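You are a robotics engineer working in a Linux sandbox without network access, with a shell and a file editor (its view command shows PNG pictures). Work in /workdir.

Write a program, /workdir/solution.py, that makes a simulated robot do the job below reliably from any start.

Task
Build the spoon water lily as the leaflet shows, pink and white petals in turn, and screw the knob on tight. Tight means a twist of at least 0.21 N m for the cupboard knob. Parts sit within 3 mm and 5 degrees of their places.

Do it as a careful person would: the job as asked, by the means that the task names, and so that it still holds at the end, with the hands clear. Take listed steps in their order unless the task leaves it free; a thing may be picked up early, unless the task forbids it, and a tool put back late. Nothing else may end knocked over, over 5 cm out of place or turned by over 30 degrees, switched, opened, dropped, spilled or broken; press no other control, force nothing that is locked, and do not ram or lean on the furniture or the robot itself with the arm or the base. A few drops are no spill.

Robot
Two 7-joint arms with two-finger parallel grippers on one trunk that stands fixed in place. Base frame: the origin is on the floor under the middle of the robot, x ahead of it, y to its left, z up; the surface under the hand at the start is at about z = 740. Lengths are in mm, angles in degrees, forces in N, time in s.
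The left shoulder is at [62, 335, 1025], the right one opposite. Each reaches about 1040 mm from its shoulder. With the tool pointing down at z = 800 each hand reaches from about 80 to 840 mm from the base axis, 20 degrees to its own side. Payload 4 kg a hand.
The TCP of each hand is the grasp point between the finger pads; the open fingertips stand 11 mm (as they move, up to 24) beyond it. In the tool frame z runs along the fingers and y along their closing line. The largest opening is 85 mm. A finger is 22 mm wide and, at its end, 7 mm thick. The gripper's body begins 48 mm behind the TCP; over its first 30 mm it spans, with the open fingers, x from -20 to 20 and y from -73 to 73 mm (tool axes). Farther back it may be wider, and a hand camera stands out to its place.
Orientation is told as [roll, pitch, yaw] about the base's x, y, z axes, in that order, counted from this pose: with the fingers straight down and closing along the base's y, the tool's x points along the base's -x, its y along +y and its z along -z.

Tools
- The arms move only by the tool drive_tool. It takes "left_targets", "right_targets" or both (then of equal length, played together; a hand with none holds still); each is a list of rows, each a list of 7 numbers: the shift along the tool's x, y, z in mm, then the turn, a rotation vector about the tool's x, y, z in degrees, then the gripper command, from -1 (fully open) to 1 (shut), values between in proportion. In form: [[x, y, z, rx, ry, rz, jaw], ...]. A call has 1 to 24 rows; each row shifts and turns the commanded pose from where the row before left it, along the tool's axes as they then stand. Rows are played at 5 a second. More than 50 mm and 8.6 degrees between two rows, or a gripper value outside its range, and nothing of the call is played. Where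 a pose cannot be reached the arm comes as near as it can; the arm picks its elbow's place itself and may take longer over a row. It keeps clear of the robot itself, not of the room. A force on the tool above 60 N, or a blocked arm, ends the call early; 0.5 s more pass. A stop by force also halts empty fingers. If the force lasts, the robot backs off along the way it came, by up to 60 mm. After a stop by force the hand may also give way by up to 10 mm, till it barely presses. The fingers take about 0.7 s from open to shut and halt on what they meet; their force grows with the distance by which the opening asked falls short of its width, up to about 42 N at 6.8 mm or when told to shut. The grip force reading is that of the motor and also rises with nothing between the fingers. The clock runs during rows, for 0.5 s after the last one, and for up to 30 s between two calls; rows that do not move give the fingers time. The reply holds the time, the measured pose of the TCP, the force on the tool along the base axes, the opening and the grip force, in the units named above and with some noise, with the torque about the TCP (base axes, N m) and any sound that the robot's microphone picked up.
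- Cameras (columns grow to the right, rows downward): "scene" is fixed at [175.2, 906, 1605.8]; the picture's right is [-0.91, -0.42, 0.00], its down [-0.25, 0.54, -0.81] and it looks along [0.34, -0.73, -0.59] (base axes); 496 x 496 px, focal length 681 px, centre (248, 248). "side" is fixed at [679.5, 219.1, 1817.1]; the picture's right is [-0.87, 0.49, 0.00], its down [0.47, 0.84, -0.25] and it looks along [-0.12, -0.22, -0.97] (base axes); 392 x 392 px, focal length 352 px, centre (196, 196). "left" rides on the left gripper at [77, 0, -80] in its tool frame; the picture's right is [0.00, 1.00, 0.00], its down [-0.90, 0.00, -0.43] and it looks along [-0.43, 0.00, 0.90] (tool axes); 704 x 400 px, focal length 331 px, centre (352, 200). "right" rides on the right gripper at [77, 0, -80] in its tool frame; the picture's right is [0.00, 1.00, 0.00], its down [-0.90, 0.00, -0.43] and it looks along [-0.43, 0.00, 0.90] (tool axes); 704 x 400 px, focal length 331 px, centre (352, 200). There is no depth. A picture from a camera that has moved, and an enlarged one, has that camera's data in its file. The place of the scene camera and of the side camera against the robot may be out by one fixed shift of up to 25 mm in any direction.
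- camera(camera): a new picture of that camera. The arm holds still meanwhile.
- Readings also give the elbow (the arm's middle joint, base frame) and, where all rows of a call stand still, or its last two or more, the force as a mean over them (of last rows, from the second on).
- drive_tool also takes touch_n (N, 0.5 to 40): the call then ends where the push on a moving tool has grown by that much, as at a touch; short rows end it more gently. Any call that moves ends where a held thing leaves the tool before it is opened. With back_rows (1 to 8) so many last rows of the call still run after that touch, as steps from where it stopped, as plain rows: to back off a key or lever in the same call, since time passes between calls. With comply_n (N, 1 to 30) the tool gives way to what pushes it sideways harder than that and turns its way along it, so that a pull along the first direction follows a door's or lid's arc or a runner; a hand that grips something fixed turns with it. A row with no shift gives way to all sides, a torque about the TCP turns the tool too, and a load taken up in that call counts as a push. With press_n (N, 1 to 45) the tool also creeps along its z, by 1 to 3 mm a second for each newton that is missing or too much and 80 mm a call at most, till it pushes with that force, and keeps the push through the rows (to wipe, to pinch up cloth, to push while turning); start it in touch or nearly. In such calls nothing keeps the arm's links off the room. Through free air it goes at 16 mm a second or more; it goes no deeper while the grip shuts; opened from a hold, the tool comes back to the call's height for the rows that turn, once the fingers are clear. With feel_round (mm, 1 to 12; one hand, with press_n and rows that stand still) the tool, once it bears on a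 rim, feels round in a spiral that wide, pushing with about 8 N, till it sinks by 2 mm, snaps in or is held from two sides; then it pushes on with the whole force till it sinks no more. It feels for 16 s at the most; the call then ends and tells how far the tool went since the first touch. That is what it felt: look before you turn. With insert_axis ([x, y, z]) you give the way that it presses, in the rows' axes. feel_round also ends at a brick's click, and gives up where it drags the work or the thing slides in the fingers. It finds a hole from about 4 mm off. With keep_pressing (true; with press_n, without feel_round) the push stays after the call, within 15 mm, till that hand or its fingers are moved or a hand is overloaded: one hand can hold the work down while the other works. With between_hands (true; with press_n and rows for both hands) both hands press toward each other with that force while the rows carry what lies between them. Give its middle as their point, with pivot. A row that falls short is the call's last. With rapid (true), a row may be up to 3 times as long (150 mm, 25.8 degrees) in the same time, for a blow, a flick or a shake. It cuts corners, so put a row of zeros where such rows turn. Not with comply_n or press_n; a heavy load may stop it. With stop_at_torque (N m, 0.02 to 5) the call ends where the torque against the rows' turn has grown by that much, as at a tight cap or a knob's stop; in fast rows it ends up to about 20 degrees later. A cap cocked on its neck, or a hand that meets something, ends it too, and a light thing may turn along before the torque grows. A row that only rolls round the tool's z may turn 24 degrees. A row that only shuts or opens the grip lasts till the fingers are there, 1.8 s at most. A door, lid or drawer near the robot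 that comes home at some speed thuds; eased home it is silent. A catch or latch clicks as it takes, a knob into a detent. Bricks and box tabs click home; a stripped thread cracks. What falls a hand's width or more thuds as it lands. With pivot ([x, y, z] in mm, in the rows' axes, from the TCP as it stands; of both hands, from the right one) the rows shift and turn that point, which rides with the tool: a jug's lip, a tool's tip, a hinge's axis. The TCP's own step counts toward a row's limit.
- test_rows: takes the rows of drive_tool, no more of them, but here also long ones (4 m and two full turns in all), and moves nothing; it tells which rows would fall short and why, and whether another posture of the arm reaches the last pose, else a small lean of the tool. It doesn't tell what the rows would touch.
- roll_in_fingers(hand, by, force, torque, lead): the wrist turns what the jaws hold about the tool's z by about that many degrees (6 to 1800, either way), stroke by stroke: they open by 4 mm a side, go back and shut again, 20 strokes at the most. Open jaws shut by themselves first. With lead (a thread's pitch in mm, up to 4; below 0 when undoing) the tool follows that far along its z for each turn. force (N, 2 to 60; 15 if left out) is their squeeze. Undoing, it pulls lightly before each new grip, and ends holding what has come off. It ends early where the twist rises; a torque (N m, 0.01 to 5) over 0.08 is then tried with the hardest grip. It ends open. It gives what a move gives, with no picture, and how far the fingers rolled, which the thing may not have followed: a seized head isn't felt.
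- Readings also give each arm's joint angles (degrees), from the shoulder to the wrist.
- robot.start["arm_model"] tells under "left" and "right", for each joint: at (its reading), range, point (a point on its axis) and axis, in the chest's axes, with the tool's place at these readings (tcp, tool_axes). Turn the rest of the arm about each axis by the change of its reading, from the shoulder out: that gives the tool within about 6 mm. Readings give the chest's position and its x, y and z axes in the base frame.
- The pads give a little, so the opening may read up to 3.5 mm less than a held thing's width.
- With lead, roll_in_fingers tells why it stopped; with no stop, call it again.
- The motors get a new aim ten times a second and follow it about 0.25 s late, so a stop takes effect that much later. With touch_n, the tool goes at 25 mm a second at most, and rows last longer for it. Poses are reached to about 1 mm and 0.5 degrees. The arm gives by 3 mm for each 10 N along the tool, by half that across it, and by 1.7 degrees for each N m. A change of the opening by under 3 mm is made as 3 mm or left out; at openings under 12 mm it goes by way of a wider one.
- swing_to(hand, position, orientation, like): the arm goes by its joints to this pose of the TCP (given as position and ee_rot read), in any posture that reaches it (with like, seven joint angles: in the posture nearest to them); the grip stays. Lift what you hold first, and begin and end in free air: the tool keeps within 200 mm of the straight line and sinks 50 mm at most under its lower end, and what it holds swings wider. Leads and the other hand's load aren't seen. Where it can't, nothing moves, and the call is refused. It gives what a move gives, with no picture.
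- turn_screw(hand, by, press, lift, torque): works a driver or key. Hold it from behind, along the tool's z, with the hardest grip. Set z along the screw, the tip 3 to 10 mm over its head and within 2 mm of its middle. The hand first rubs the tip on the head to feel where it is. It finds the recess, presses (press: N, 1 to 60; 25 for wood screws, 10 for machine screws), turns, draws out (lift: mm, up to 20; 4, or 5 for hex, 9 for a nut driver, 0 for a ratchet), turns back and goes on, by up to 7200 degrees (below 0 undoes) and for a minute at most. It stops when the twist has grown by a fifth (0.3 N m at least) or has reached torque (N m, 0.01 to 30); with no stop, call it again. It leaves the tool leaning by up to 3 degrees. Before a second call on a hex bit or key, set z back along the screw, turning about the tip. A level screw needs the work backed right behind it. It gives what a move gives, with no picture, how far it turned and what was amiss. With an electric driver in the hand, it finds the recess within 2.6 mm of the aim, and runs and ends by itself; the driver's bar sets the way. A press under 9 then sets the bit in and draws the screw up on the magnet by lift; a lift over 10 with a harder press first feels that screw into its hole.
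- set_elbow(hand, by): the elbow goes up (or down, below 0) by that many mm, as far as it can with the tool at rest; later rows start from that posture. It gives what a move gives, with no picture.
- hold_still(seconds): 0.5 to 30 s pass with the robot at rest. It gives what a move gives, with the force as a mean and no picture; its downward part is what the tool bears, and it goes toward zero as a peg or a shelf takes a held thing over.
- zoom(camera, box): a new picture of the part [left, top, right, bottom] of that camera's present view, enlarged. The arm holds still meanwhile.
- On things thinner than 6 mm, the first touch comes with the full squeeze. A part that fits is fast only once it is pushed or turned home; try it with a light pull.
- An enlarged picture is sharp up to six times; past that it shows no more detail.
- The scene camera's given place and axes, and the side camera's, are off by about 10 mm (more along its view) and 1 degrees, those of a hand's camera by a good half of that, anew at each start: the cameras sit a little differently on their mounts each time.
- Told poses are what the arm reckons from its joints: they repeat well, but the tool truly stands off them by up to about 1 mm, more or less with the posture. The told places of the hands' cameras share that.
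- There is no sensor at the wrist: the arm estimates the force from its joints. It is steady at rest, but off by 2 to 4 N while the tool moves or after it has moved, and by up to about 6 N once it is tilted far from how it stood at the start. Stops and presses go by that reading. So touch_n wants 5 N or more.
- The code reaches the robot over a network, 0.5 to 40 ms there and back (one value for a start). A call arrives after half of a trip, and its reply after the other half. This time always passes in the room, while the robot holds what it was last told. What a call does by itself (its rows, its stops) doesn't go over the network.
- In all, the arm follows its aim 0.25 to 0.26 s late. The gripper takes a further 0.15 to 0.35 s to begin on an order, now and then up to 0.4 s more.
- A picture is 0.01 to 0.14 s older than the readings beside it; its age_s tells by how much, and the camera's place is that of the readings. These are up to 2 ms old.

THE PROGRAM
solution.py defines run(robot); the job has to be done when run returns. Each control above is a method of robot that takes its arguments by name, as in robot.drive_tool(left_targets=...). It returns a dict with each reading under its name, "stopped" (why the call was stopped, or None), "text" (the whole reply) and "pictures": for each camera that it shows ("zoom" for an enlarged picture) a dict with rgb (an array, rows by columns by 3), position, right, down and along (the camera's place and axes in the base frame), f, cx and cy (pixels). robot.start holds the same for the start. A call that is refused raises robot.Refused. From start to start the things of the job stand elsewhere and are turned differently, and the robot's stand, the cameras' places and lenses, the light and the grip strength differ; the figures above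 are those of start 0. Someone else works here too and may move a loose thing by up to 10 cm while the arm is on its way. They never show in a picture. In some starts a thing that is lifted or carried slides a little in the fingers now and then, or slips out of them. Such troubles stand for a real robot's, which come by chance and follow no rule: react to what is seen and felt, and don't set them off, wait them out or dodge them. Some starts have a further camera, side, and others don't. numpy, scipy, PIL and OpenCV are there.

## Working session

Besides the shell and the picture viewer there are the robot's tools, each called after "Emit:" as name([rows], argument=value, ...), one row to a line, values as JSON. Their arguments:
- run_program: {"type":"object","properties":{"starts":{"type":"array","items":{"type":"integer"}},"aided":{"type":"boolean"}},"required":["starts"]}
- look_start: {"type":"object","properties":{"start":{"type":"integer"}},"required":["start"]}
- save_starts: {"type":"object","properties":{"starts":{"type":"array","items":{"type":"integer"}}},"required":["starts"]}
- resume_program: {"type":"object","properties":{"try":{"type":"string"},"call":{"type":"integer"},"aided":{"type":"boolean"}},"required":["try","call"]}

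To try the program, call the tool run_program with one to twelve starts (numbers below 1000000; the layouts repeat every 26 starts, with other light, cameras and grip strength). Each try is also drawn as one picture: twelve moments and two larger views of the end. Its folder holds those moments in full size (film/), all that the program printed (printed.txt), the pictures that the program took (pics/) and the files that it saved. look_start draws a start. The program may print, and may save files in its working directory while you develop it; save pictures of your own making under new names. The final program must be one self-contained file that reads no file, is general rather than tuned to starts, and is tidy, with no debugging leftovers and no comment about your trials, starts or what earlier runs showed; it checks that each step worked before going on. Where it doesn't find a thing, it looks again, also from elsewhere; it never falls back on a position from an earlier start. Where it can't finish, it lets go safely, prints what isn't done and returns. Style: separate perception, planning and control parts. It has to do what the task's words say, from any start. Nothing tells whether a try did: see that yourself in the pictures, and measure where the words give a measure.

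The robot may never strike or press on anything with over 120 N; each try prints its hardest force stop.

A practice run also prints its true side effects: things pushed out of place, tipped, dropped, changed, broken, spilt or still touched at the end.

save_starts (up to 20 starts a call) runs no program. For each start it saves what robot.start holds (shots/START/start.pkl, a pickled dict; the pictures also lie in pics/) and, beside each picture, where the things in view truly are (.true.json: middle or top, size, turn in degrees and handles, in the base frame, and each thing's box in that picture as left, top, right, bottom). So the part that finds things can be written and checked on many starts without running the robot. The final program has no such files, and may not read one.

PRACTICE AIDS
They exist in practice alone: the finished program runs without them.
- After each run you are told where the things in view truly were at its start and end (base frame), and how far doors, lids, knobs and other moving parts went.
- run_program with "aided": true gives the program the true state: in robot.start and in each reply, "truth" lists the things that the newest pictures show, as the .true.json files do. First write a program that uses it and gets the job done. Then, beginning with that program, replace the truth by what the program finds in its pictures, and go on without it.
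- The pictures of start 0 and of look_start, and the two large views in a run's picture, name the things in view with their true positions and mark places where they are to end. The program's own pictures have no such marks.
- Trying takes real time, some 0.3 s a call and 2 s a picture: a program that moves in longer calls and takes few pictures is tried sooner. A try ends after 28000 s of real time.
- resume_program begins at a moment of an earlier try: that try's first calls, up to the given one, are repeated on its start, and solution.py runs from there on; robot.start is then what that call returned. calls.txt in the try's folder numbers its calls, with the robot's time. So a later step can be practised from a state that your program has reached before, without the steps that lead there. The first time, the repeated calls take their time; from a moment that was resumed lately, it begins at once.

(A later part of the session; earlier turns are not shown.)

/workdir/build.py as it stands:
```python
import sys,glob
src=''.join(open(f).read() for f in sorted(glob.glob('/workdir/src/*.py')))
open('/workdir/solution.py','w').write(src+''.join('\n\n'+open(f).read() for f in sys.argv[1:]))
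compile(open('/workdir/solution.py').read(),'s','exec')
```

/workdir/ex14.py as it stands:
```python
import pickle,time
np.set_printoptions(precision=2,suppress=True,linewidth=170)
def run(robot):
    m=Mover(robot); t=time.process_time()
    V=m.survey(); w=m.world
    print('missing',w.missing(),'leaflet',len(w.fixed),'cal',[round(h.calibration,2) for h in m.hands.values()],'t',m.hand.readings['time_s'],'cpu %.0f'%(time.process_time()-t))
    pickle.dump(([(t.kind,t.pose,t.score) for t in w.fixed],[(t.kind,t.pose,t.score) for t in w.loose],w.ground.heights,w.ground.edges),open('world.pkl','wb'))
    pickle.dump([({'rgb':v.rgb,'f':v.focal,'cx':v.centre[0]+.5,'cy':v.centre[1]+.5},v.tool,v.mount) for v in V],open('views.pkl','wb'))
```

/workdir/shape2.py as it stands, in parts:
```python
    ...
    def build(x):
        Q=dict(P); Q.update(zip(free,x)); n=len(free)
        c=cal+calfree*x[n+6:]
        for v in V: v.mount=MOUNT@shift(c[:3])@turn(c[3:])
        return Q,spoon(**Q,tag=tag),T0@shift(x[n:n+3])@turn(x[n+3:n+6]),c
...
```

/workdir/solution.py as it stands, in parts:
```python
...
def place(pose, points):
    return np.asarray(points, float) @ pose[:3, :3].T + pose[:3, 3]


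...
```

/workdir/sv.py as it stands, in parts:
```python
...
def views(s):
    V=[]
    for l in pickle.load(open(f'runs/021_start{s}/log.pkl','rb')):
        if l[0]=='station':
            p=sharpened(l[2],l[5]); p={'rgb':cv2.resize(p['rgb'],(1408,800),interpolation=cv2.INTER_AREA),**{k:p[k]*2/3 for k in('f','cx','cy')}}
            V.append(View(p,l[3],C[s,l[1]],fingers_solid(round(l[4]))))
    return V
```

Emit:
run_program(starts=[0,1,2])

```text
start 0: the program ran to its end; ended at 59 s after 55 calls; force stops 0; side effects: none; picture: runs/022_start0/film.png
truly, at the start (base frame, mm): lily stand middle [654.0, -133.0, 795.0], turned -77.0 degrees; tart tin middle [396.0, -260.0, 748.0], turned -119.0 degrees; large hub middle [503.0, -536.0, 756.0], turned 174.0 degrees; soup spoon middle [414.0, 233.0, 743.0], turned -74.0 degrees; soup spoon middle [589.0, 327.0, 743.0], turned -172.0 degrees; soup spoon middle [501.0, -61.0, 743.0], turned -147.0 degrees; soup spoon middle [524.0, 128.0, 743.0], turned -85.0 degrees; soup spoon middle [662.0, 211.0, 763.0], turned -110.0 degrees; soup spoon middle [759.0, 260.0, 743.0], turned 110.0 degrees; soup spoon middle [822.0, 147.0, 743.0], turned 163.0 degrees; soup spoon middle [736.0, 2.0, 743.0], turned 116.0 degrees; small hub middle [479.0, -406.0, 761.0], turned -51.0 degrees; teaspoon middle [729.0, -423.0, 760.0], turned -156.0 degrees; teaspoon middle [721.0, -294.0, 760.0], turned -86.0 degrees; teaspoon middle [868.0, -415.0, 742.0], turned 50.0 degrees; teaspoon middle [768.0, -370.0, 742.0], turned 12.0 degrees
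truly, at the end (base frame, mm): lily stand middle [654.0, -133.0, 795.0], turned -77.0 degrees; tart tin middle [396.0, -260.0, 748.0], turned -119.0 degrees; large hub middle [503.0, -536.0, 756.0], turned 174.0 degrees; soup spoon middle [414.0, 233.0, 743.0], turned -74.0 degrees; soup spoon middle [589.0, 327.0, 743.0], turned -172.0 degrees; soup spoon middle [501.0, -61.0, 743.0], turned -147.0 degrees; soup spoon middle [524.0, 128.0, 743.0], turned -85.0 degrees; soup spoon middle [662.0, 211.0, 763.0], turned -110.0 degrees; soup spoon middle [759.0, 260.0, 743.0], turned 110.0 degrees; soup spoon middle [822.0, 147.0, 743.0], turned 163.0 degrees; soup spoon middle [736.0, 2.0, 743.0], turned 116.0 degrees; small hub middle [479.0, -406.0, 761.0], turned -51.0 degrees; teaspoon middle [729.0, -423.0, 760.0], turned -156.0 degrees; teaspoon middle [721.0, -294.0, 760.0], turned -86.0 degrees; teaspoon middle [868.0, -415.0, 742.0], turned 50.0 degrees; teaspoon middle [768.0, -370.0, 742.0], turned 12.0 degrees
missing [] leaflet 1 cal [0.82, 0.8] t 58.5 cpu 40

start 1: the program ran to its end; ended at 70 s after 55 calls; force stops 0; side effects: none; picture: runs/022_start1/film.png
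truly, at the start (base frame, mm): lily stand middle [668.0, -66.0, 795.0], turned 82.0 degrees; tart tin middle [544.0, -219.0, 748.0], turned -93.0 degrees; large hub middle [381.0, -159.0, 756.0], turned 94.0 degrees; soup spoon middle [442.0, 81.0, 743.0], turned -51.0 degrees; soup spoon middle [460.0, 168.0, 743.0], turned -156.0 degrees; soup spoon middle [508.0, -35.0, 743.0], turned 177.0 degrees; soup spoon middle [634.0, 187.0, 763.0], turned -167.0 degrees; soup spoon middle [696.0, 311.0, 743.0], turned 75.0 degrees; soup spoon middle [884.0, 260.0, 743.0], turned -152.0 degrees; soup spoon middle [650.0, 456.0, 743.0], turned -166.0 degrees; soup spoon middle [712.0, 57.0, 743.0], turned 130.0 degrees; small hub middle [558.0, -384.0, 761.0], turned -110.0 degrees; teaspoon middle [656.0, -166.0, 742.0], turned -58.0 degrees; teaspoon middle [568.0, -456.0, 742.0], turned -175.0 degrees; teaspoon middle [769.0, -410.0, 742.0], turned -166.0 degrees; teaspoon middle [337.0, -342.0, 742.0], turned 70.0 degrees
truly, at the end (base frame, mm): lily stand middle [668.0, -66.0, 795.0], turned 82.0 degrees; tart tin middle [544.0, -219.0, 748.0], turned -93.0 degrees; large hub middle [381.0, -159.0, 756.0], turned 94.0 degrees; soup spoon middle [442.0, 81.0, 743.0], turned -51.0 degrees; soup spoon middle [460.0, 168.0, 743.0], turned -156.0 degrees; soup spoon middle [508.0, -35.0, 743.0], turned 177.0 degrees; soup spoon middle [634.0, 187.0, 763.0], turned -167.0 degrees; soup spoon middle [696.0, 311.0, 743.0], turned 75.0 degrees; soup spoon middle [884.0, 260.0, 743.0], turned -152.0 degrees; soup spoon middle [650.0, 456.0, 743.0], turned -166.0 degrees; soup spoon middle [712.0, 57.0, 743.0], turned 130.0 degrees; small hub middle [558.0, -384.0,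 761.0], turned -110.0 degrees; teaspoon middle [656.0, -166.0, 742.0], turned -58.0 degrees; teaspoon middle [568.0, -456.0, 742.0], turned -175.0 degrees; teaspoon middle [769.0, -410.0, 742.0], turned -166.0 degrees; teaspoon middle [337.0, -342.0, 742.0], turned 70.0 degrees
missing [] leaflet 1 cal [0.83, 0.81] t 69.5 cpu 41

start 2: the program ran to its end; ended at 70 s after 55 calls; force stops 0; side effects: none; picture: runs/022_start2/film.png
truly, at the start (base frame, mm): lily stand middle [659.0, -71.0, 795.0], turned -118.0 degrees; tart tin middle [523.0, -287.0, 748.0], turned -90.0 degrees; large hub middle [697.0, -465.0, 756.0], turned 25.0 degrees; soup spoon middle [605.0, 354.0, 743.0], turned -7.0 degrees; soup spoon middle [781.0, 222.0, 743.0], turned -26.0 degrees; soup spoon middle [698.0, 305.0, 743.0], turned -89.0 degrees; soup spoon middle [693.0, 61.0, 743.0], turned 68.0 degrees; soup spoon middle [833.0, 288.0, 743.0], turned 61.0 degrees; soup spoon middle [344.0, 362.0, 743.0], turned -61.0 degrees; soup spoon middle [648.0, 181.0, 767.0], turned -8.0 degrees; soup spoon middle [461.0, 92.0, 743.0], turned -148.0 degrees; small hub middle [551.0, -419.0, 761.0], turned 43.0 degrees; teaspoon middle [369.0, 17.0, 742.0], turned -82.0 degrees; teaspoon middle [479.0, -132.0, 742.0], turned 132.0 degrees; teaspoon middle [710.0, -213.0, 760.0], turned -106.0 degrees; teaspoon middle [926.0, -342.0, 742.0], turned -126.0 degrees
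truly, at the end (base frame, mm): lily stand middle [659.0, -71.0, 795.0], turned -118.0 degrees; tart tin middle [523.0, -287.0, 748.0], turned -90.0 degrees; large hub middle [697.0, -465.0, 756.0], turned 25.0 degrees; soup spoon middle [605.0, 354.0, 743.0], turned -7.0 degrees; soup spoon middle [781.0, 222.0, 743.0], turned -26.0 degrees; soup spoon middle [698.0, 305.0, 743.0], turned -89.0 degrees; soup spoon middle [693.0, 61.0, 743.0], turned 68.0 degrees; soup spoon middle [833.0, 288.0, 743.0], turned 61.0 degrees; soup spoon middle [344.0, 362.0, 743.0], turned -61.0 degrees; soup spoon middle [648.0, 181.0, 767.0], turned -8.0 degrees; soup spoon middle [461.0, 92.0, 743.0], turned -148.0 degrees; small hub middle [551.0, -419.0, 761.0], turned 43.0 degrees; teaspoon middle [369.0, 17.0, 742.0], turned -82.0 degrees; teaspoon middle [479.0, -132.0, 742.0], turned 132.0 degrees; teaspoon middle [710.0, -213.0, 760.0], turned -106.0 degrees; teaspoon middle [926.0, -342.0, 742.0], turned -126.0 degrees
missing [] leaflet 1 cal [0.79, 0.83] t 70.0 cpu 41
```

Emit:
run_program(starts=[3,4,5,6,7,8,9,10,11,12,13,14])

```text
start 3: the program ran to its end; ended at 72 s after 55 calls; force stops 0; side effects: none; picture: runs/023_start3/film.png
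truly, at the start (base frame, mm): lily stand middle [387.0, 89.0, 795.0], turned -146.0 degrees; tart tin middle [452.0, -273.0, 748.0], turned -110.0 degrees; large hub middle [481.0, -502.0, 756.0], turned 8.0 degrees; soup spoon middle [397.0, 357.0, 743.0], turned -73.0 degrees; soup spoon middle [715.0, 1.0, 743.0], turned 177.0 degrees; soup spoon middle [446.0, 227.0, 743.0], turned 5.0 degrees; soup spoon middle [774.0, 233.0, 743.0], turned 66.0 degrees; soup spoon middle [660.0, 295.0, 761.0], turned -101.0 degrees; soup spoon middle [682.0, 205.0, 767.0], turned 0.0 degrees; soup spoon middle [557.0, 247.0, 743.0], turned -81.0 degrees; soup spoon middle [653.0, -102.0, 743.0], turned -51.0 degrees; small hub middle [694.0, -457.0, 761.0], turned 68.0 degrees; teaspoon middle [565.0, -146.0, 742.0], turned -98.0 degrees; teaspoon middle [669.0, -365.0, 760.0], turned 131.0 degrees; teaspoon middle [290.0, -311.0, 742.0], turned -45.0 degrees; teaspoon middle [635.0, -443.0, 742.0], turned -171.0 degrees
truly, at the end (base frame, mm): lily stand middle [387.0, 89.0, 795.0], turned -146.0 degrees; tart tin middle [452.0, -273.0, 748.0], turned -110.0 degrees; large hub middle [481.0, -502.0, 756.0], turned 8.0 degrees; soup spoon middle [397.0, 357.0, 743.0], turned -73.0 degrees; soup spoon middle [715.0, 1.0, 743.0], turned 177.0 degrees; soup spoon middle [446.0, 227.0, 743.0], turned 5.0 degrees; soup spoon middle [774.0, 233.0, 743.0], turned 66.0 degrees; soup spoon middle [660.0, 295.0, 761.0], turned -101.0 degrees; soup spoon middle [682.0, 205.0, 767.0], turned 0.0 degrees; soup spoon middle [557.0, 247.0, 743.0], turned -81.0 degrees; soup spoon middle [653.0, -102.0, 743.0], turned -51.0 degrees; small hub middle [694.0, -457.0, 761.0], turned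 68.0 degrees; teaspoon middle [565.0, -146.0, 742.0], turned -98.0 degrees; teaspoon middle [669.0, -365.0, 760.0], turned 131.0 degrees; teaspoon middle [290.0, -311.0, 742.0], turned -45.0 degrees; teaspoon middle [635.0, -443.0, 742.0], turned -171.0 degrees
missing [] leaflet 1 cal [0.83, 0.8] t 72.0 cpu 45

start 4: the program ran to its end; ended at 71 s after 55 calls; force stops 0; side effects: none; picture: runs/023_start4/film.png
truly, at the start (base frame, mm): lily stand middle [579.0, -7.0, 795.0], turned 80.0 degrees; tart tin middle [447.0, -316.0, 748.0], turned 88.0 degrees; large hub middle [503.0, -469.0, 756.0], turned -171.0 degrees; soup spoon middle [605.0, 303.0, 767.0], turned 173.0 degrees; soup spoon middle [377.0, 258.0, 743.0], turned 48.0 degrees; soup spoon middle [402.0, -43.0, 743.0], turned -137.0 degrees; soup spoon middle [569.0, 190.0, 743.0], turned 64.0 degrees; soup spoon middle [767.0, 318.0, 743.0], turned 13.0 degrees; soup spoon middle [526.0, 100.0, 743.0], turned 174.0 degrees; soup spoon middle [795.0, 258.0, 743.0], turned -37.0 degrees; soup spoon middle [622.0, 441.0, 743.0], turned -126.0 degrees; small hub middle [749.0, -467.0, 761.0], turned -134.0 degrees; teaspoon middle [584.0, -336.0, 750.0], turned -77.0 degrees; teaspoon middle [708.0, -11.0, 742.0], turned 94.0 degrees; teaspoon middle [520.0, -179.0, 742.0], turned -12.0 degrees; teaspoon middle [665.0, -158.0, 742.0], turned -47.0 degrees
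truly, at the end (base frame, mm): lily stand middle [579.0, -7.0, 795.0], turned 80.0 degrees; tart tin middle [447.0, -316.0, 748.0], turned 88.0 degrees; large hub middle [503.0, -469.0, 756.0], turned -171.0 degrees; soup spoon middle [605.0, 303.0, 767.0], turned 173.0 degrees; soup spoon middle [377.0, 258.0, 743.0], turned 48.0 degrees; soup spoon middle [402.0, -43.0, 743.0], turned -137.0 degrees; soup spoon middle [569.0, 190.0, 743.0], turned 64.0 degrees; soup spoon middle [767.0, 318.0, 743.0], turned 13.0 degrees; soup spoon middle [526.0, 100.0, 743.0], turned 174.0 degrees; soup spoon middle [795.0, 258.0, 743.0], turned -37.0 degrees; soup spoon middle [622.0, 441.0, 743.0], turned -126.0 degrees; small hub middle [749.0, -467.0, 761.0], turned -134.0 degrees; teaspoon middle [584.0, -336.0, 750.0], turned -77.0 degrees; teaspoon middle [708.0, -11.0, 742.0], turned 94.0 degrees; teaspoon middle [520.0, -179.0, 742.0], turned -12.0 degrees; teaspoon middle [665.0, -158.0, 742.0], turned -47.0 degrees
missing [] leaflet 1 cal [0.82, 0.83] t 71.2 cpu 46

start 5: the program ran to its end; ended at 71 s after 55 calls; force stops 0; side effects: none; picture: runs/023_start5/film.png
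truly, at the start (base frame, mm): lily stand middle [675.0, 0.0, 795.0], turned -90.0 degrees; tart tin middle [582.0, -219.0, 748.0], turned -90.0 degrees; large hub middle [507.0, -406.0, 756.0], turned -160.0 degrees; soup spoon middle [836.0, 322.0, 743.0], turned 16.0 degrees; soup spoon middle [563.0, 308.0, 743.0], turned -18.0 degrees; soup spoon middle [488.0, 72.0, 743.0], turned -82.0 degrees; soup spoon middle [552.0, 139.0, 743.0], turned -167.0 degrees; soup spoon middle [713.0, 517.0, 743.0], turned -129.0 degrees; soup spoon middle [454.0, 279.0, 743.0], turned -45.0 degrees; soup spoon middle [793.0, 213.0, 743.0], turned -150.0 degrees; soup spoon middle [730.0, 121.0, 743.0], turned -4.0 degrees; small hub middle [715.0, -449.0, 761.0], turned 133.0 degrees; teaspoon middle [581.0, 65.0, 742.0], turned -118.0 degrees; teaspoon middle [445.0, -181.0, 742.0], turned -139.0 degrees; teaspoon middle [757.0, 15.0, 742.0], turned -29.0 degrees; teaspoon middle [785.0, -303.0, 760.0], turned -127.0 degrees
truly, at the end (base frame, mm): lily stand middle [675.0, 0.0, 795.0], turned -90.0 degrees; tart tin middle [582.0, -219.0, 748.0], turned -90.0 degrees; large hub middle [507.0, -406.0, 756.0], turned -160.0 degrees; soup spoon middle [836.0, 322.0, 743.0], turned 16.0 degrees; soup spoon middle [563.0, 308.0, 743.0], turned -18.0 degrees; soup spoon middle [488.0, 72.0, 743.0], turned -82.0 degrees; soup spoon middle [552.0, 139.0, 743.0], turned -167.0 degrees; soup spoon middle [713.0, 517.0, 743.0], turned -129.0 degrees; soup spoon middle [454.0, 279.0, 743.0], turned -45.0 degrees; soup spoon middle [793.0, 213.0, 743.0], turned -150.0 degrees; soup spoon middle [730.0, 121.0, 743.0], turned -4.0 degrees; small hub middle [715.0, -449.0, 761.0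], turned 133.0 degrees; teaspoon middle [581.0, 65.0, 742.0], turned -118.0 degrees; teaspoon middle [445.0, -181.0, 742.0], turned -139.0 degrees; teaspoon middle [757.0, 15.0, 742.0], turned -29.0 degrees; teaspoon middle [785.0, -303.0, 760.0], turned -127.0 degrees
missing ['short rack'] leaflet 1 cal [0.83, 0.84] t 70.7 cpu 45

start 6: the program ran to its end; ended at 113 s after 83 calls; force stops 0; side effects: none; picture: runs/023_start6/film.png
truly, at the start (base frame, mm): lily stand middle [622.0, 75.0, 795.0], turned -106.0 degrees; tart tin middle [520.0, -130.0, 748.0], turned 127.0 degrees; large hub middle [401.0, -381.0, 756.0], turned 82.0 degrees; soup spoon middle [400.0, 213.0, 743.0], turned 65.0 degrees; soup spoon middle [549.0, 337.0, 743.0], turned -129.0 degrees; soup spoon middle [777.0, 358.0, 743.0], turned -133.0 degrees; soup spoon middle [563.0, 505.0, 743.0], turned -179.0 degrees; soup spoon middle [682.0, 415.0, 767.0], turned 0.0 degrees; soup spoon middle [609.0, 195.0, 744.0], turned -6.0 degrees; soup spoon middle [453.0, 398.0, 743.0], turned 169.0 degrees; soup spoon middle [701.0, 546.0, 743.0], turned -101.0 degrees; small hub middle [606.0, -447.0, 761.0], turned -10.0 degrees; teaspoon middle [440.0, 95.0, 742.0], turned 144.0 degrees; teaspoon middle [715.0, -76.0, 742.0], turned 154.0 degrees; teaspoon middle [839.0, -236.0, 742.0], turned -22.0 degrees; teaspoon middle [631.0, -108.0, 742.0], turned 87.0 degrees
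truly, at the end (base frame, mm): lily stand middle [622.0, 75.0, 795.0], turned -106.0 degrees; tart tin middle [520.0, -130.0, 748.0], turned 127.0 degrees; large hub middle [401.0, -381.0, 756.0], turned 82.0 degrees; soup spoon middle [400.0, 213.0, 743.0], turned 65.0 degrees; soup spoon middle [549.0, 337.0, 743.0], turned -129.0 degrees; soup spoon middle [777.0, 358.0, 743.0], turned -133.0 degrees; soup spoon middle [563.0, 505.0, 743.0], turned -179.0 degrees; soup spoon middle [682.0, 415.0, 767.0], turned 0.0 degrees; soup spoon middle [609.0, 195.0, 744.0], turned -6.0 degrees; soup spoon middle [453.0, 398.0, 743.0], turned 169.0 degrees; soup spoon middle [701.0, 546.0, 743.0], turned -101.0 degrees; small hub middle [606.0, -447.0, 761.0], turned -10.0 degrees; teaspoon middle [440.0, 95.0, 742.0], turned 144.0 degrees; teaspoon middle [715.0, -76.0, 742.0], turned 154.0 degrees; teaspoon middle [839.0, -236.0, 742.0], turned -22.0 degrees; teaspoon middle [631.0, -108.0, 742.0], turned 87.0 degrees
missing [] leaflet 1 cal [0.63, 0.84] t 112.5 cpu 58

start 7: the program ran to its end; ended at 69 s after 55 calls; force stops 0; side effects: none; picture: runs/023_start7/film.png
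truly, at the start (base frame, mm): lily stand middle [639.0, 61.0, 795.0], turned -88.0 degrees; tart tin middle [398.0, 117.0, 748.0], turned 159.0 degrees; large hub middle [388.0, -333.0, 756.0], turned -131.0 degrees; soup spoon middle [632.0, 523.0, 743.0], turned 160.0 degrees; soup spoon middle [558.0, 419.0, 743.0], turned -89.0 degrees; soup spoon middle [431.0, 233.0, 743.0], turned 8.0 degrees; soup spoon middle [542.0, 279.0, 743.0], turned -90.0 degrees; soup spoon middle [686.0, 187.0, 743.0], turned 84.0 degrees; soup spoon middle [762.0, 420.0, 743.0], turned -79.0 degrees; soup spoon middle [682.0, 295.0, 767.0], turned 0.0 degrees; soup spoon middle [429.0, 431.0, 743.0], turned -38.0 degrees; small hub middle [528.0, -447.0, 761.0], turned 143.0 degrees; teaspoon middle [719.0, -345.0, 742.0], turned -75.0 degrees; teaspoon middle [579.0, -34.0, 742.0], turned -97.0 degrees; teaspoon middle [495.0, -289.0, 742.0], turned 73.0 degrees; teaspoon middle [510.0, -50.0, 742.0], turned 178.0 degrees
truly, at the end (base frame, mm): lily stand middle [639.0, 61.0, 795.0], turned -88.0 degrees; tart tin middle [398.0, 117.0, 748.0], turned 159.0 degrees; large hub middle [388.0, -333.0, 756.0], turned -131.0 degrees; soup spoon middle [632.0, 523.0, 743.0], turned 160.0 degrees; soup spoon middle [558.0, 419.0, 743.0], turned -89.0 degrees; soup spoon middle [431.0, 233.0, 743.0], turned 8.0 degrees; soup spoon middle [542.0, 279.0, 743.0], turned -90.0 degrees; soup spoon middle [686.0, 187.0, 743.0], turned 84.0 degrees; soup spoon middle [762.0, 420.0, 743.0], turned -79.0 degrees; soup spoon middle [682.0, 295.0, 767.0], turned 0.0 degrees; soup spoon middle [429.0, 431.0, 743.0], turned -38.0 degrees; small hub middle [528.0, -447.0, 761.0], turned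 143.0 degrees; teaspoon middle [719.0, -345.0, 742.0], turned -75.0 degrees; teaspoon middle [579.0, -34.0, 742.0], turned -97.0 degrees; teaspoon middle [495.0, -289.0, 742.0], turned 73.0 degrees; teaspoon middle [510.0, -50.0, 742.0], turned 178.0 degrees
missing [] leaflet 1 cal [0.79, 0.83] t 69.3 cpu 46

start 8: the program ran to its end; ended at 72 s after 56 calls; force stops 0; side effects: none; picture: runs/023_start8/film.png
truly, at the start (base frame, mm): lily stand middle [612.0, 20.0, 795.0], turned 176.0 degrees; tart tin middle [586.0, -238.0, 748.0], turned -85.0 degrees; large hub middle [560.0, -371.0, 756.0], turned 55.0 degrees; soup spoon middle [586.0, 405.0, 743.0], turned -145.0 degrees; soup spoon middle [628.0, 305.0, 767.0], turned 180.0 degrees; soup spoon middle [702.0, 498.0, 743.0], turned -47.0 degrees; soup spoon middle [635.0, 145.0, 743.0], turned -44.0 degrees; soup spoon middle [770.0, 156.0, 743.0], turned 124.0 degrees; soup spoon middle [735.0, 357.0, 743.0], turned -75.0 degrees; soup spoon middle [732.0, 245.0, 767.0], turned 0.0 degrees; soup spoon middle [886.0, 341.0, 743.0], turned -164.0 degrees; small hub middle [418.0, -166.0, 761.0], turned 73.0 degrees; teaspoon middle [682.0, -53.0, 742.0], turned -106.0 degrees; teaspoon middle [690.0, -446.0, 742.0], turned 98.0 degrees; teaspoon middle [810.0, -321.0, 742.0], turned -15.0 degrees; teaspoon middle [426.0, 27.0, 742.0], turned -54.0 degrees
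truly, at the end (base frame, mm): lily stand middle [612.0, 20.0, 795.0], turned 176.0 degrees; tart tin middle [586.0, -238.0, 748.0], turned -85.0 degrees; large hub middle [560.0, -371.0, 756.0], turned 55.0 degrees; soup spoon middle [586.0, 405.0, 743.0], turned -145.0 degrees; soup spoon middle [628.0, 305.0, 767.0], turned 180.0 degrees; soup spoon middle [702.0, 498.0, 743.0], turned -47.0 degrees; soup spoon middle [635.0, 145.0, 743.0], turned -44.0 degrees; soup spoon middle [770.0, 156.0, 743.0], turned 124.0 degrees; soup spoon middle [735.0, 357.0, 743.0], turned -75.0 degrees; soup spoon middle [732.0, 245.0, 767.0], turned 0.0 degrees; soup spoon middle [886.0, 341.0, 743.0], turned -164.0 degrees; small hub middle [418.0, -166.0, 761.0], turned 73.0 degrees; teaspoon middle [682.0, -53.0, 742.0], turned -106.0 degrees; teaspoon middle [690.0, -446.0, 742.0], turned 98.0 degrees; teaspoon middle [810.0, -321.0, 742.0], turned -15.0 degrees; teaspoon middle [426.0, 27.0, 742.0], turned -54.0 degrees
missing [] leaflet 1 cal [0.83, 0.84] t 72.5 cpu 47

start 9: the program ran to its end; ended at 75 s after 56 calls; force stops 0; side effects: none; picture: runs/023_start9/film.png
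truly, at the start (base frame, mm): lily stand middle [490.0, -52.0, 795.0], turned 85.0 degrees; tart tin middle [563.0, -292.0, 748.0], turned -83.0 degrees; large hub middle [590.0, -421.0, 756.0], turned -101.0 degrees; soup spoon middle [818.0, 337.0, 743.0], turned -115.0 degrees; soup spoon middle [449.0, 360.0, 743.0], turned 109.0 degrees; soup spoon middle [413.0, 54.0, 743.0], turned 93.0 degrees; soup spoon middle [570.0, 183.0, 761.0], turned -47.0 degrees; soup spoon middle [661.0, 439.0, 743.0], turned -63.0 degrees; soup spoon middle [418.0, 309.0, 743.0], turned -53.0 degrees; soup spoon middle [675.0, 171.0, 743.0], turned 59.0 degrees; soup spoon middle [616.0, 74.0, 743.0], turned -43.0 degrees; small hub middle [539.0, -537.0, 761.0], turned -179.0 degrees; teaspoon middle [621.0, -54.0, 742.0], turned -18.0 degrees; teaspoon middle [554.0, -206.0, 742.0], turned 110.0 degrees; teaspoon middle [830.0, -432.0, 742.0], turned -115.0 degrees; teaspoon middle [926.0, -324.0, 742.0], turned -150.0 degrees
truly, at the end (base frame, mm): lily stand middle [490.0, -52.0, 795.0], turned 85.0 degrees; tart tin middle [563.0, -292.0, 748.0], turned -83.0 degrees; large hub middle [590.0, -421.0, 756.0], turned -101.0 degrees; soup spoon middle [818.0, 337.0, 743.0], turned -115.0 degrees; soup spoon middle [449.0, 360.0, 743.0], turned 109.0 degrees; soup spoon middle [413.0, 54.0, 743.0], turned 93.0 degrees; soup spoon middle [570.0, 183.0, 761.0], turned -47.0 degrees; soup spoon middle [661.0, 439.0, 743.0], turned -63.0 degrees; soup spoon middle [418.0, 309.0, 743.0], turned -53.0 degrees; soup spoon middle [675.0, 171.0, 743.0], turned 59.0 degrees; soup spoon middle [616.0, 74.0, 743.0], turned -43.0 degrees; small hub middle [539.0, -537.0, 761.0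], turned -179.0 degrees; teaspoon middle [621.0, -54.0, 742.0], turned -18.0 degrees; teaspoon middle [830.0, -432.0, 742.0], turned -115.0 degrees; teaspoon middle [926.0, -324.0, 742.0], turned -150.0 degrees; teaspoon middle [838.0, -354.0, 742.0], turned -164.0 degrees
missing [] leaflet 1 cal [0.83, 0.81] t 74.3 cpu 46

start 10: the program ran to its end; ended at 71 s after 55 calls; force stops 0; side effects: none; picture: runs/023_start10/film.png
truly, at the start (base frame, mm): lily stand middle [443.0, 15.0, 795.0], turned 157.0 degrees; tart tin middle [514.0, -272.0, 748.0], turned -93.0 degrees; large hub middle [536.0, -389.0, 756.0], turned -91.0 degrees; soup spoon middle [457.0, 303.0, 743.0], turned -4.0 degrees; soup spoon middle [712.0, 198.0, 743.0], turned 30.0 degrees; soup spoon middle [413.0, 195.0, 743.0], turned -167.0 degrees; soup spoon middle [594.0, -77.0, 743.0], turned -53.0 degrees; soup spoon middle [794.0, 366.0, 743.0], turned -146.0 degrees; soup spoon middle [545.0, 182.0, 743.0], turned 177.0 degrees; soup spoon middle [688.0, -2.0, 743.0], turned 104.0 degrees; soup spoon middle [600.0, 22.0, 743.0], turned 132.0 degrees; small hub middle [666.0, -455.0, 761.0], turned -153.0 degrees; teaspoon middle [693.0, -178.0, 742.0], turned 100.0 degrees; teaspoon middle [387.0, -413.0, 742.0], turned 180.0 degrees; teaspoon middle [830.0, -481.0, 742.0], turned 47.0 degrees; teaspoon middle [425.0, -109.0, 742.0], turned -40.0 degrees
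truly, at the end (base frame, mm): lily stand middle [443.0, 15.0, 795.0], turned 157.0 degrees; tart tin middle [514.0, -272.0, 748.0], turned -93.0 degrees; large hub middle [536.0, -389.0, 756.0], turned -91.0 degrees; soup spoon middle [457.0, 303.0, 743.0], turned -4.0 degrees; soup spoon middle [712.0, 198.0, 743.0], turned 30.0 degrees; soup spoon middle [413.0, 195.0, 743.0], turned -167.0 degrees; soup spoon middle [594.0, -77.0, 743.0], turned -53.0 degrees; soup spoon middle [794.0, 366.0, 743.0], turned -146.0 degrees; soup spoon middle [545.0, 182.0, 743.0], turned 177.0 degrees; soup spoon middle [688.0, -2.0, 743.0], turned 104.0 degrees; soup spoon middle [600.0, 22.0, 743.0], turned 132.0 degrees; small hub middle [666.0, -455.0, 761.0], turned -153.0 degrees; teaspoon middle [693.0, -178.0, 742.0], turned 100.0 degrees; teaspoon middle [387.0, -413.0, 742.0], turned 180.0 degrees; teaspoon middle [830.0, -481.0, 742.0], turned 47.0 degrees; teaspoon middle [425.0, -109.0, 742.0], turned -40.0 degrees
missing ['disc'] leaflet 1 cal [0.83, 0.83] t 70.8 cpu 46

start 11: the program ran to its end; ended at 72 s after 55 calls; force stops 0; side effects: none; picture: runs/023_start11/film.png
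truly, at the start (base frame, mm): lily stand middle [746.0, 124.0, 795.0], turned 2.0 degrees; tart tin middle [600.0, -129.0, 748.0], turned 9.0 degrees; large hub middle [416.0, -201.0, 756.0], turned 19.0 degrees; soup spoon middle [510.0, 283.0, 743.0], turned -90.0 degrees; soup spoon middle [648.0, 141.0, 743.0], turned -89.0 degrees; soup spoon middle [546.0, 50.0, 743.0], turned 123.0 degrees; soup spoon middle [522.0, 392.0, 743.0], turned 129.0 degrees; soup spoon middle [779.0, 574.0, 743.0], turned -131.0 degrees; soup spoon middle [530.0, 160.0, 743.0], turned 176.0 degrees; soup spoon middle [588.0, 480.0, 743.0], turned 56.0 degrees; soup spoon middle [732.0, 235.0, 767.0], turned 0.0 degrees; small hub middle [852.0, -400.0, 761.0], turned 164.0 degrees; teaspoon middle [639.0, -307.0, 742.0], turned -34.0 degrees; teaspoon middle [712.0, -178.0, 760.0], turned -42.0 degrees; teaspoon middle [513.0, -41.0, 742.0], turned 33.0 degrees; teaspoon middle [754.0, 34.0, 742.0], turned -123.0 degrees
truly, at the end (base frame, mm): lily stand middle [746.0, 124.0, 795.0], turned 2.0 degrees; tart tin middle [600.0, -129.0, 748.0], turned 9.0 degrees; large hub middle [416.0, -201.0, 756.0], turned 19.0 degrees; soup spoon middle [510.0, 283.0, 743.0], turned -90.0 degrees; soup spoon middle [648.0, 141.0, 743.0], turned -89.0 degrees; soup spoon middle [546.0, 50.0, 743.0], turned 123.0 degrees; soup spoon middle [522.0, 392.0, 743.0], turned 129.0 degrees; soup spoon middle [779.0, 574.0, 743.0], turned -131.0 degrees; soup spoon middle [530.0, 160.0, 743.0], turned 176.0 degrees; soup spoon middle [588.0, 480.0, 743.0], turned 56.0 degrees; soup spoon middle [732.0, 235.0, 767.0], turned 0.0 degrees; small hub middle [852.0, -400.0, 761.0], turned 164.0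 degrees; teaspoon middle [639.0, -307.0, 742.0], turned -34.0 degrees; teaspoon middle [712.0, -178.0, 760.0], turned -42.0 degrees; teaspoon middle [513.0, -41.0, 742.0], turned 33.0 degrees; teaspoon middle [754.0, 34.0, 742.0], turned -123.0 degrees
missing [] leaflet 1 cal [0.82, 0.83] t 72.1 cpu 46

start 12: the program ran to its end; ended at 59 s after 55 calls; force stops 0; side effects: none; picture: runs/023_start12/film.png
truly, at the start (base frame, mm): lily stand middle [601.0, -194.0, 795.0], turned -3.0 degrees; tart tin middle [470.0, -384.0, 748.0], turned 10.0 degrees; large hub middle [440.0, -551.0, 756.0], turned 21.0 degrees; soup spoon middle [464.0, 234.0, 743.0], turned 164.0 degrees; soup spoon middle [664.0, -41.0, 743.0], turned -93.0 degrees; soup spoon middle [581.0, 181.0, 761.0], turned 2.0 degrees; soup spoon middle [364.0, 56.0, 743.0], turned -147.0 degrees; soup spoon middle [600.0, 69.0, 763.0], turned 51.0 degrees; soup spoon middle [842.0, 127.0, 743.0], turned 83.0 degrees; soup spoon middle [466.0, -131.0, 743.0], turned 78.0 degrees; soup spoon middle [767.0, 175.0, 743.0], turned 135.0 degrees; small hub middle [616.0, -539.0, 761.0], turned 148.0 degrees; teaspoon middle [761.0, -53.0, 742.0], turned 121.0 degrees; teaspoon middle [668.0, -359.0, 765.0], turned -176.0 degrees; teaspoon middle [672.0, -410.0, 765.0], turned -176.0 degrees; teaspoon middle [470.0, -260.0, 742.0], turned 128.0 degrees
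truly, at the end (base frame, mm): lily stand middle [601.0, -194.0, 795.0], turned -3.0 degrees; tart tin middle [470.0, -384.0, 748.0], turned 10.0 degrees; large hub middle [440.0, -551.0, 756.0], turned 21.0 degrees; soup spoon middle [464.0, 234.0, 743.0], turned 164.0 degrees; soup spoon middle [664.0, -41.0, 743.0], turned -93.0 degrees; soup spoon middle [581.0, 181.0, 761.0], turned 2.0 degrees; soup spoon middle [364.0, 56.0, 743.0], turned -147.0 degrees; soup spoon middle [600.0, 69.0, 763.0], turned 51.0 degrees; soup spoon middle [842.0, 127.0, 743.0], turned 83.0 degrees; soup spoon middle [466.0, -131.0, 743.0], turned 78.0 degrees; soup spoon middle [767.0, 175.0, 743.0], turned 135.0 degrees; small hub middle [616.0, -539.0, 761.0], turned 148.0 degrees; teaspoon middle [761.0, -53.0, 742.0], turned 121.0 degrees; teaspoon middle [668.0, -359.0, 765.0], turned -176.0 degrees; teaspoon middle [672.0, -410.0, 765.0], turned -176.0 degrees; teaspoon middle [470.0, -260.0, 742.0], turned 128.0 degrees
missing [] leaflet 1 cal [0.82, 0.82] t 58.8 cpu 46

start 13: the program ran to its end; ended at 101 s after 69 calls; force stops 0; side effects: none; picture: runs/023_start13/film.png
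truly, at the start (base frame, mm): lily stand middle [643.0, 11.0, 795.0], turned -98.0 degrees; tart tin middle [509.0, -223.0, 748.0], turned -92.0 degrees; large hub middle [604.0, -484.0, 756.0], turned -134.0 degrees; soup spoon middle [570.0, 334.0, 743.0], turned 91.0 degrees; soup spoon middle [759.0, 446.0, 743.0], turned 142.0 degrees; soup spoon middle [793.0, 280.0, 743.0], turned -173.0 degrees; soup spoon middle [481.0, 214.0, 743.0], turned 102.0 degrees; soup spoon middle [379.0, 101.0, 743.0], turned -67.0 degrees; soup spoon middle [502.0, 334.0, 743.0], turned 158.0 degrees; soup spoon middle [649.0, 118.0, 743.0], turned 17.0 degrees; soup spoon middle [750.0, -34.0, 743.0], turned 90.0 degrees; small hub middle [598.0, -369.0, 761.0], turned 56.0 degrees; teaspoon middle [481.0, -28.0, 742.0], turned -137.0 degrees; teaspoon middle [766.0, -389.0, 742.0], turned -73.0 degrees; teaspoon middle [604.0, -71.0, 742.0], turned -89.0 degrees; teaspoon middle [547.0, 71.0, 742.0], turned -119.0 degrees
truly, at the end (base frame, mm): lily stand middle [643.0, 11.0, 795.0], turned -98.0 degrees; tart tin middle [509.0, -223.0, 748.0], turned -92.0 degrees; large hub middle [604.0, -484.0, 756.0], turned -134.0 degrees; soup spoon middle [570.0, 334.0, 743.0], turned 91.0 degrees; soup spoon middle [759.0, 446.0, 743.0], turned 142.0 degrees; soup spoon middle [793.0, 280.0, 743.0], turned -173.0 degrees; soup spoon middle [481.0, 214.0, 743.0], turned 102.0 degrees; soup spoon middle [379.0, 101.0, 743.0], turned -67.0 degrees; soup spoon middle [502.0, 334.0, 743.0], turned 158.0 degrees; soup spoon middle [649.0, 118.0, 743.0], turned 17.0 degrees; soup spoon middle [750.0, -34.0, 743.0], turned 90.0 degrees; small hub middle [598.0, -369.0, 761.0],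 turned 56.0 degrees; teaspoon middle [481.0, -28.0, 742.0], turned -137.0 degrees; teaspoon middle [766.0, -389.0, 742.0], turned -73.0 degrees; teaspoon middle [604.0, -71.0, 742.0], turned -89.0 degrees; teaspoon middle [547.0, 71.0, 742.0], turned -119.0 degrees
missing [] leaflet 1 cal [0.83, 0.81] t 101.4 cpu 53

start 14: the program ran to its end; ended at 73 s after 56 calls; force stops 0; side effects: none; picture: runs/023_start14/film.png
truly, at the start (base frame, mm): lily stand middle [611.0, -191.0, 795.0], turned 129.0 degrees; tart tin middle [515.0, -355.0, 748.0], turned -175.0 degrees; large hub middle [338.0, -235.0, 756.0], turned -53.0 degrees; soup spoon middle [500.0, 185.0, 743.0], turned 162.0 degrees; soup spoon middle [813.0, 307.0, 743.0], turned -180.0 degrees; soup spoon middle [581.0, -50.0, 743.0], turned -173.0 degrees; soup spoon middle [538.0, 112.0, 743.0], turned 26.0 degrees; soup spoon middle [374.0, 3.0, 743.0], turned 59.0 degrees; soup spoon middle [682.0, 155.0, 767.0], turned 0.0 degrees; soup spoon middle [860.0, 138.0, 743.0], turned 152.0 degrees; soup spoon middle [679.0, -10.0, 743.0], turned -160.0 degrees; small hub middle [692.0, -545.0, 761.0], turned 179.0 degrees; teaspoon middle [493.0, -198.0, 742.0], turned 120.0 degrees; teaspoon middle [761.0, -160.0, 742.0], turned -111.0 degrees; teaspoon middle [811.0, -397.0, 742.0], turned -19.0 degrees; teaspoon middle [540.0, -583.0, 742.0], turned 176.0 degrees
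truly, at the end (base frame, mm): lily stand middle [611.0, -191.0, 795.0], turned 129.0 degrees; tart tin middle [515.0, -355.0, 748.0], turned -175.0 degrees; large hub middle [338.0, -235.0, 756.0], turned -53.0 degrees; soup spoon middle [500.0, 185.0, 743.0], turned 162.0 degrees; soup spoon middle [813.0, 307.0, 743.0], turned -180.0 degrees; soup spoon middle [581.0, -50.0, 743.0], turned -173.0 degrees; soup spoon middle [538.0, 112.0, 743.0], turned 26.0 degrees; soup spoon middle [374.0, 3.0, 743.0], turned 59.0 degrees; soup spoon middle [682.0, 155.0, 767.0], turned 0.0 degrees; soup spoon middle [860.0, 138.0, 743.0], turned 152.0 degrees; soup spoon middle [679.0, -10.0, 743.0], turned -160.0 degrees; small hub middle [692.0, -545.0, 761.0], turned 179.0 degrees; teaspoon middle [493.0, -198.0, 742.0], turned 120.0 degrees; teaspoon middle [761.0, -160.0, 742.0], turned -111.0 degrees; teaspoon middle [811.0, -397.0, 742.0], turned -19.0 degrees; teaspoon middle [540.0, -583.0, 742.0], turned 176.0 degrees
missing [] leaflet 1 cal [0.83, 0.83] t 72.9 cpu 46
```

```bash
cd /workdir && ls runs | tail -16 | tr '\n' ' ' && ls src
```

```text
021_start9 022_start0 022_start1 022_start2 023_start10 023_start11 023_start12 023_start13 023_start14 023_start3 023_start4 023_start5 023_start6 023_start7 023_start8 023_start9 a_geometry.py
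b_models.py
c_fit.py
d_find.py
d_world.py
e_arm.py
f_plan.py
f_route.py
g_hand.py
h_skills.py
```

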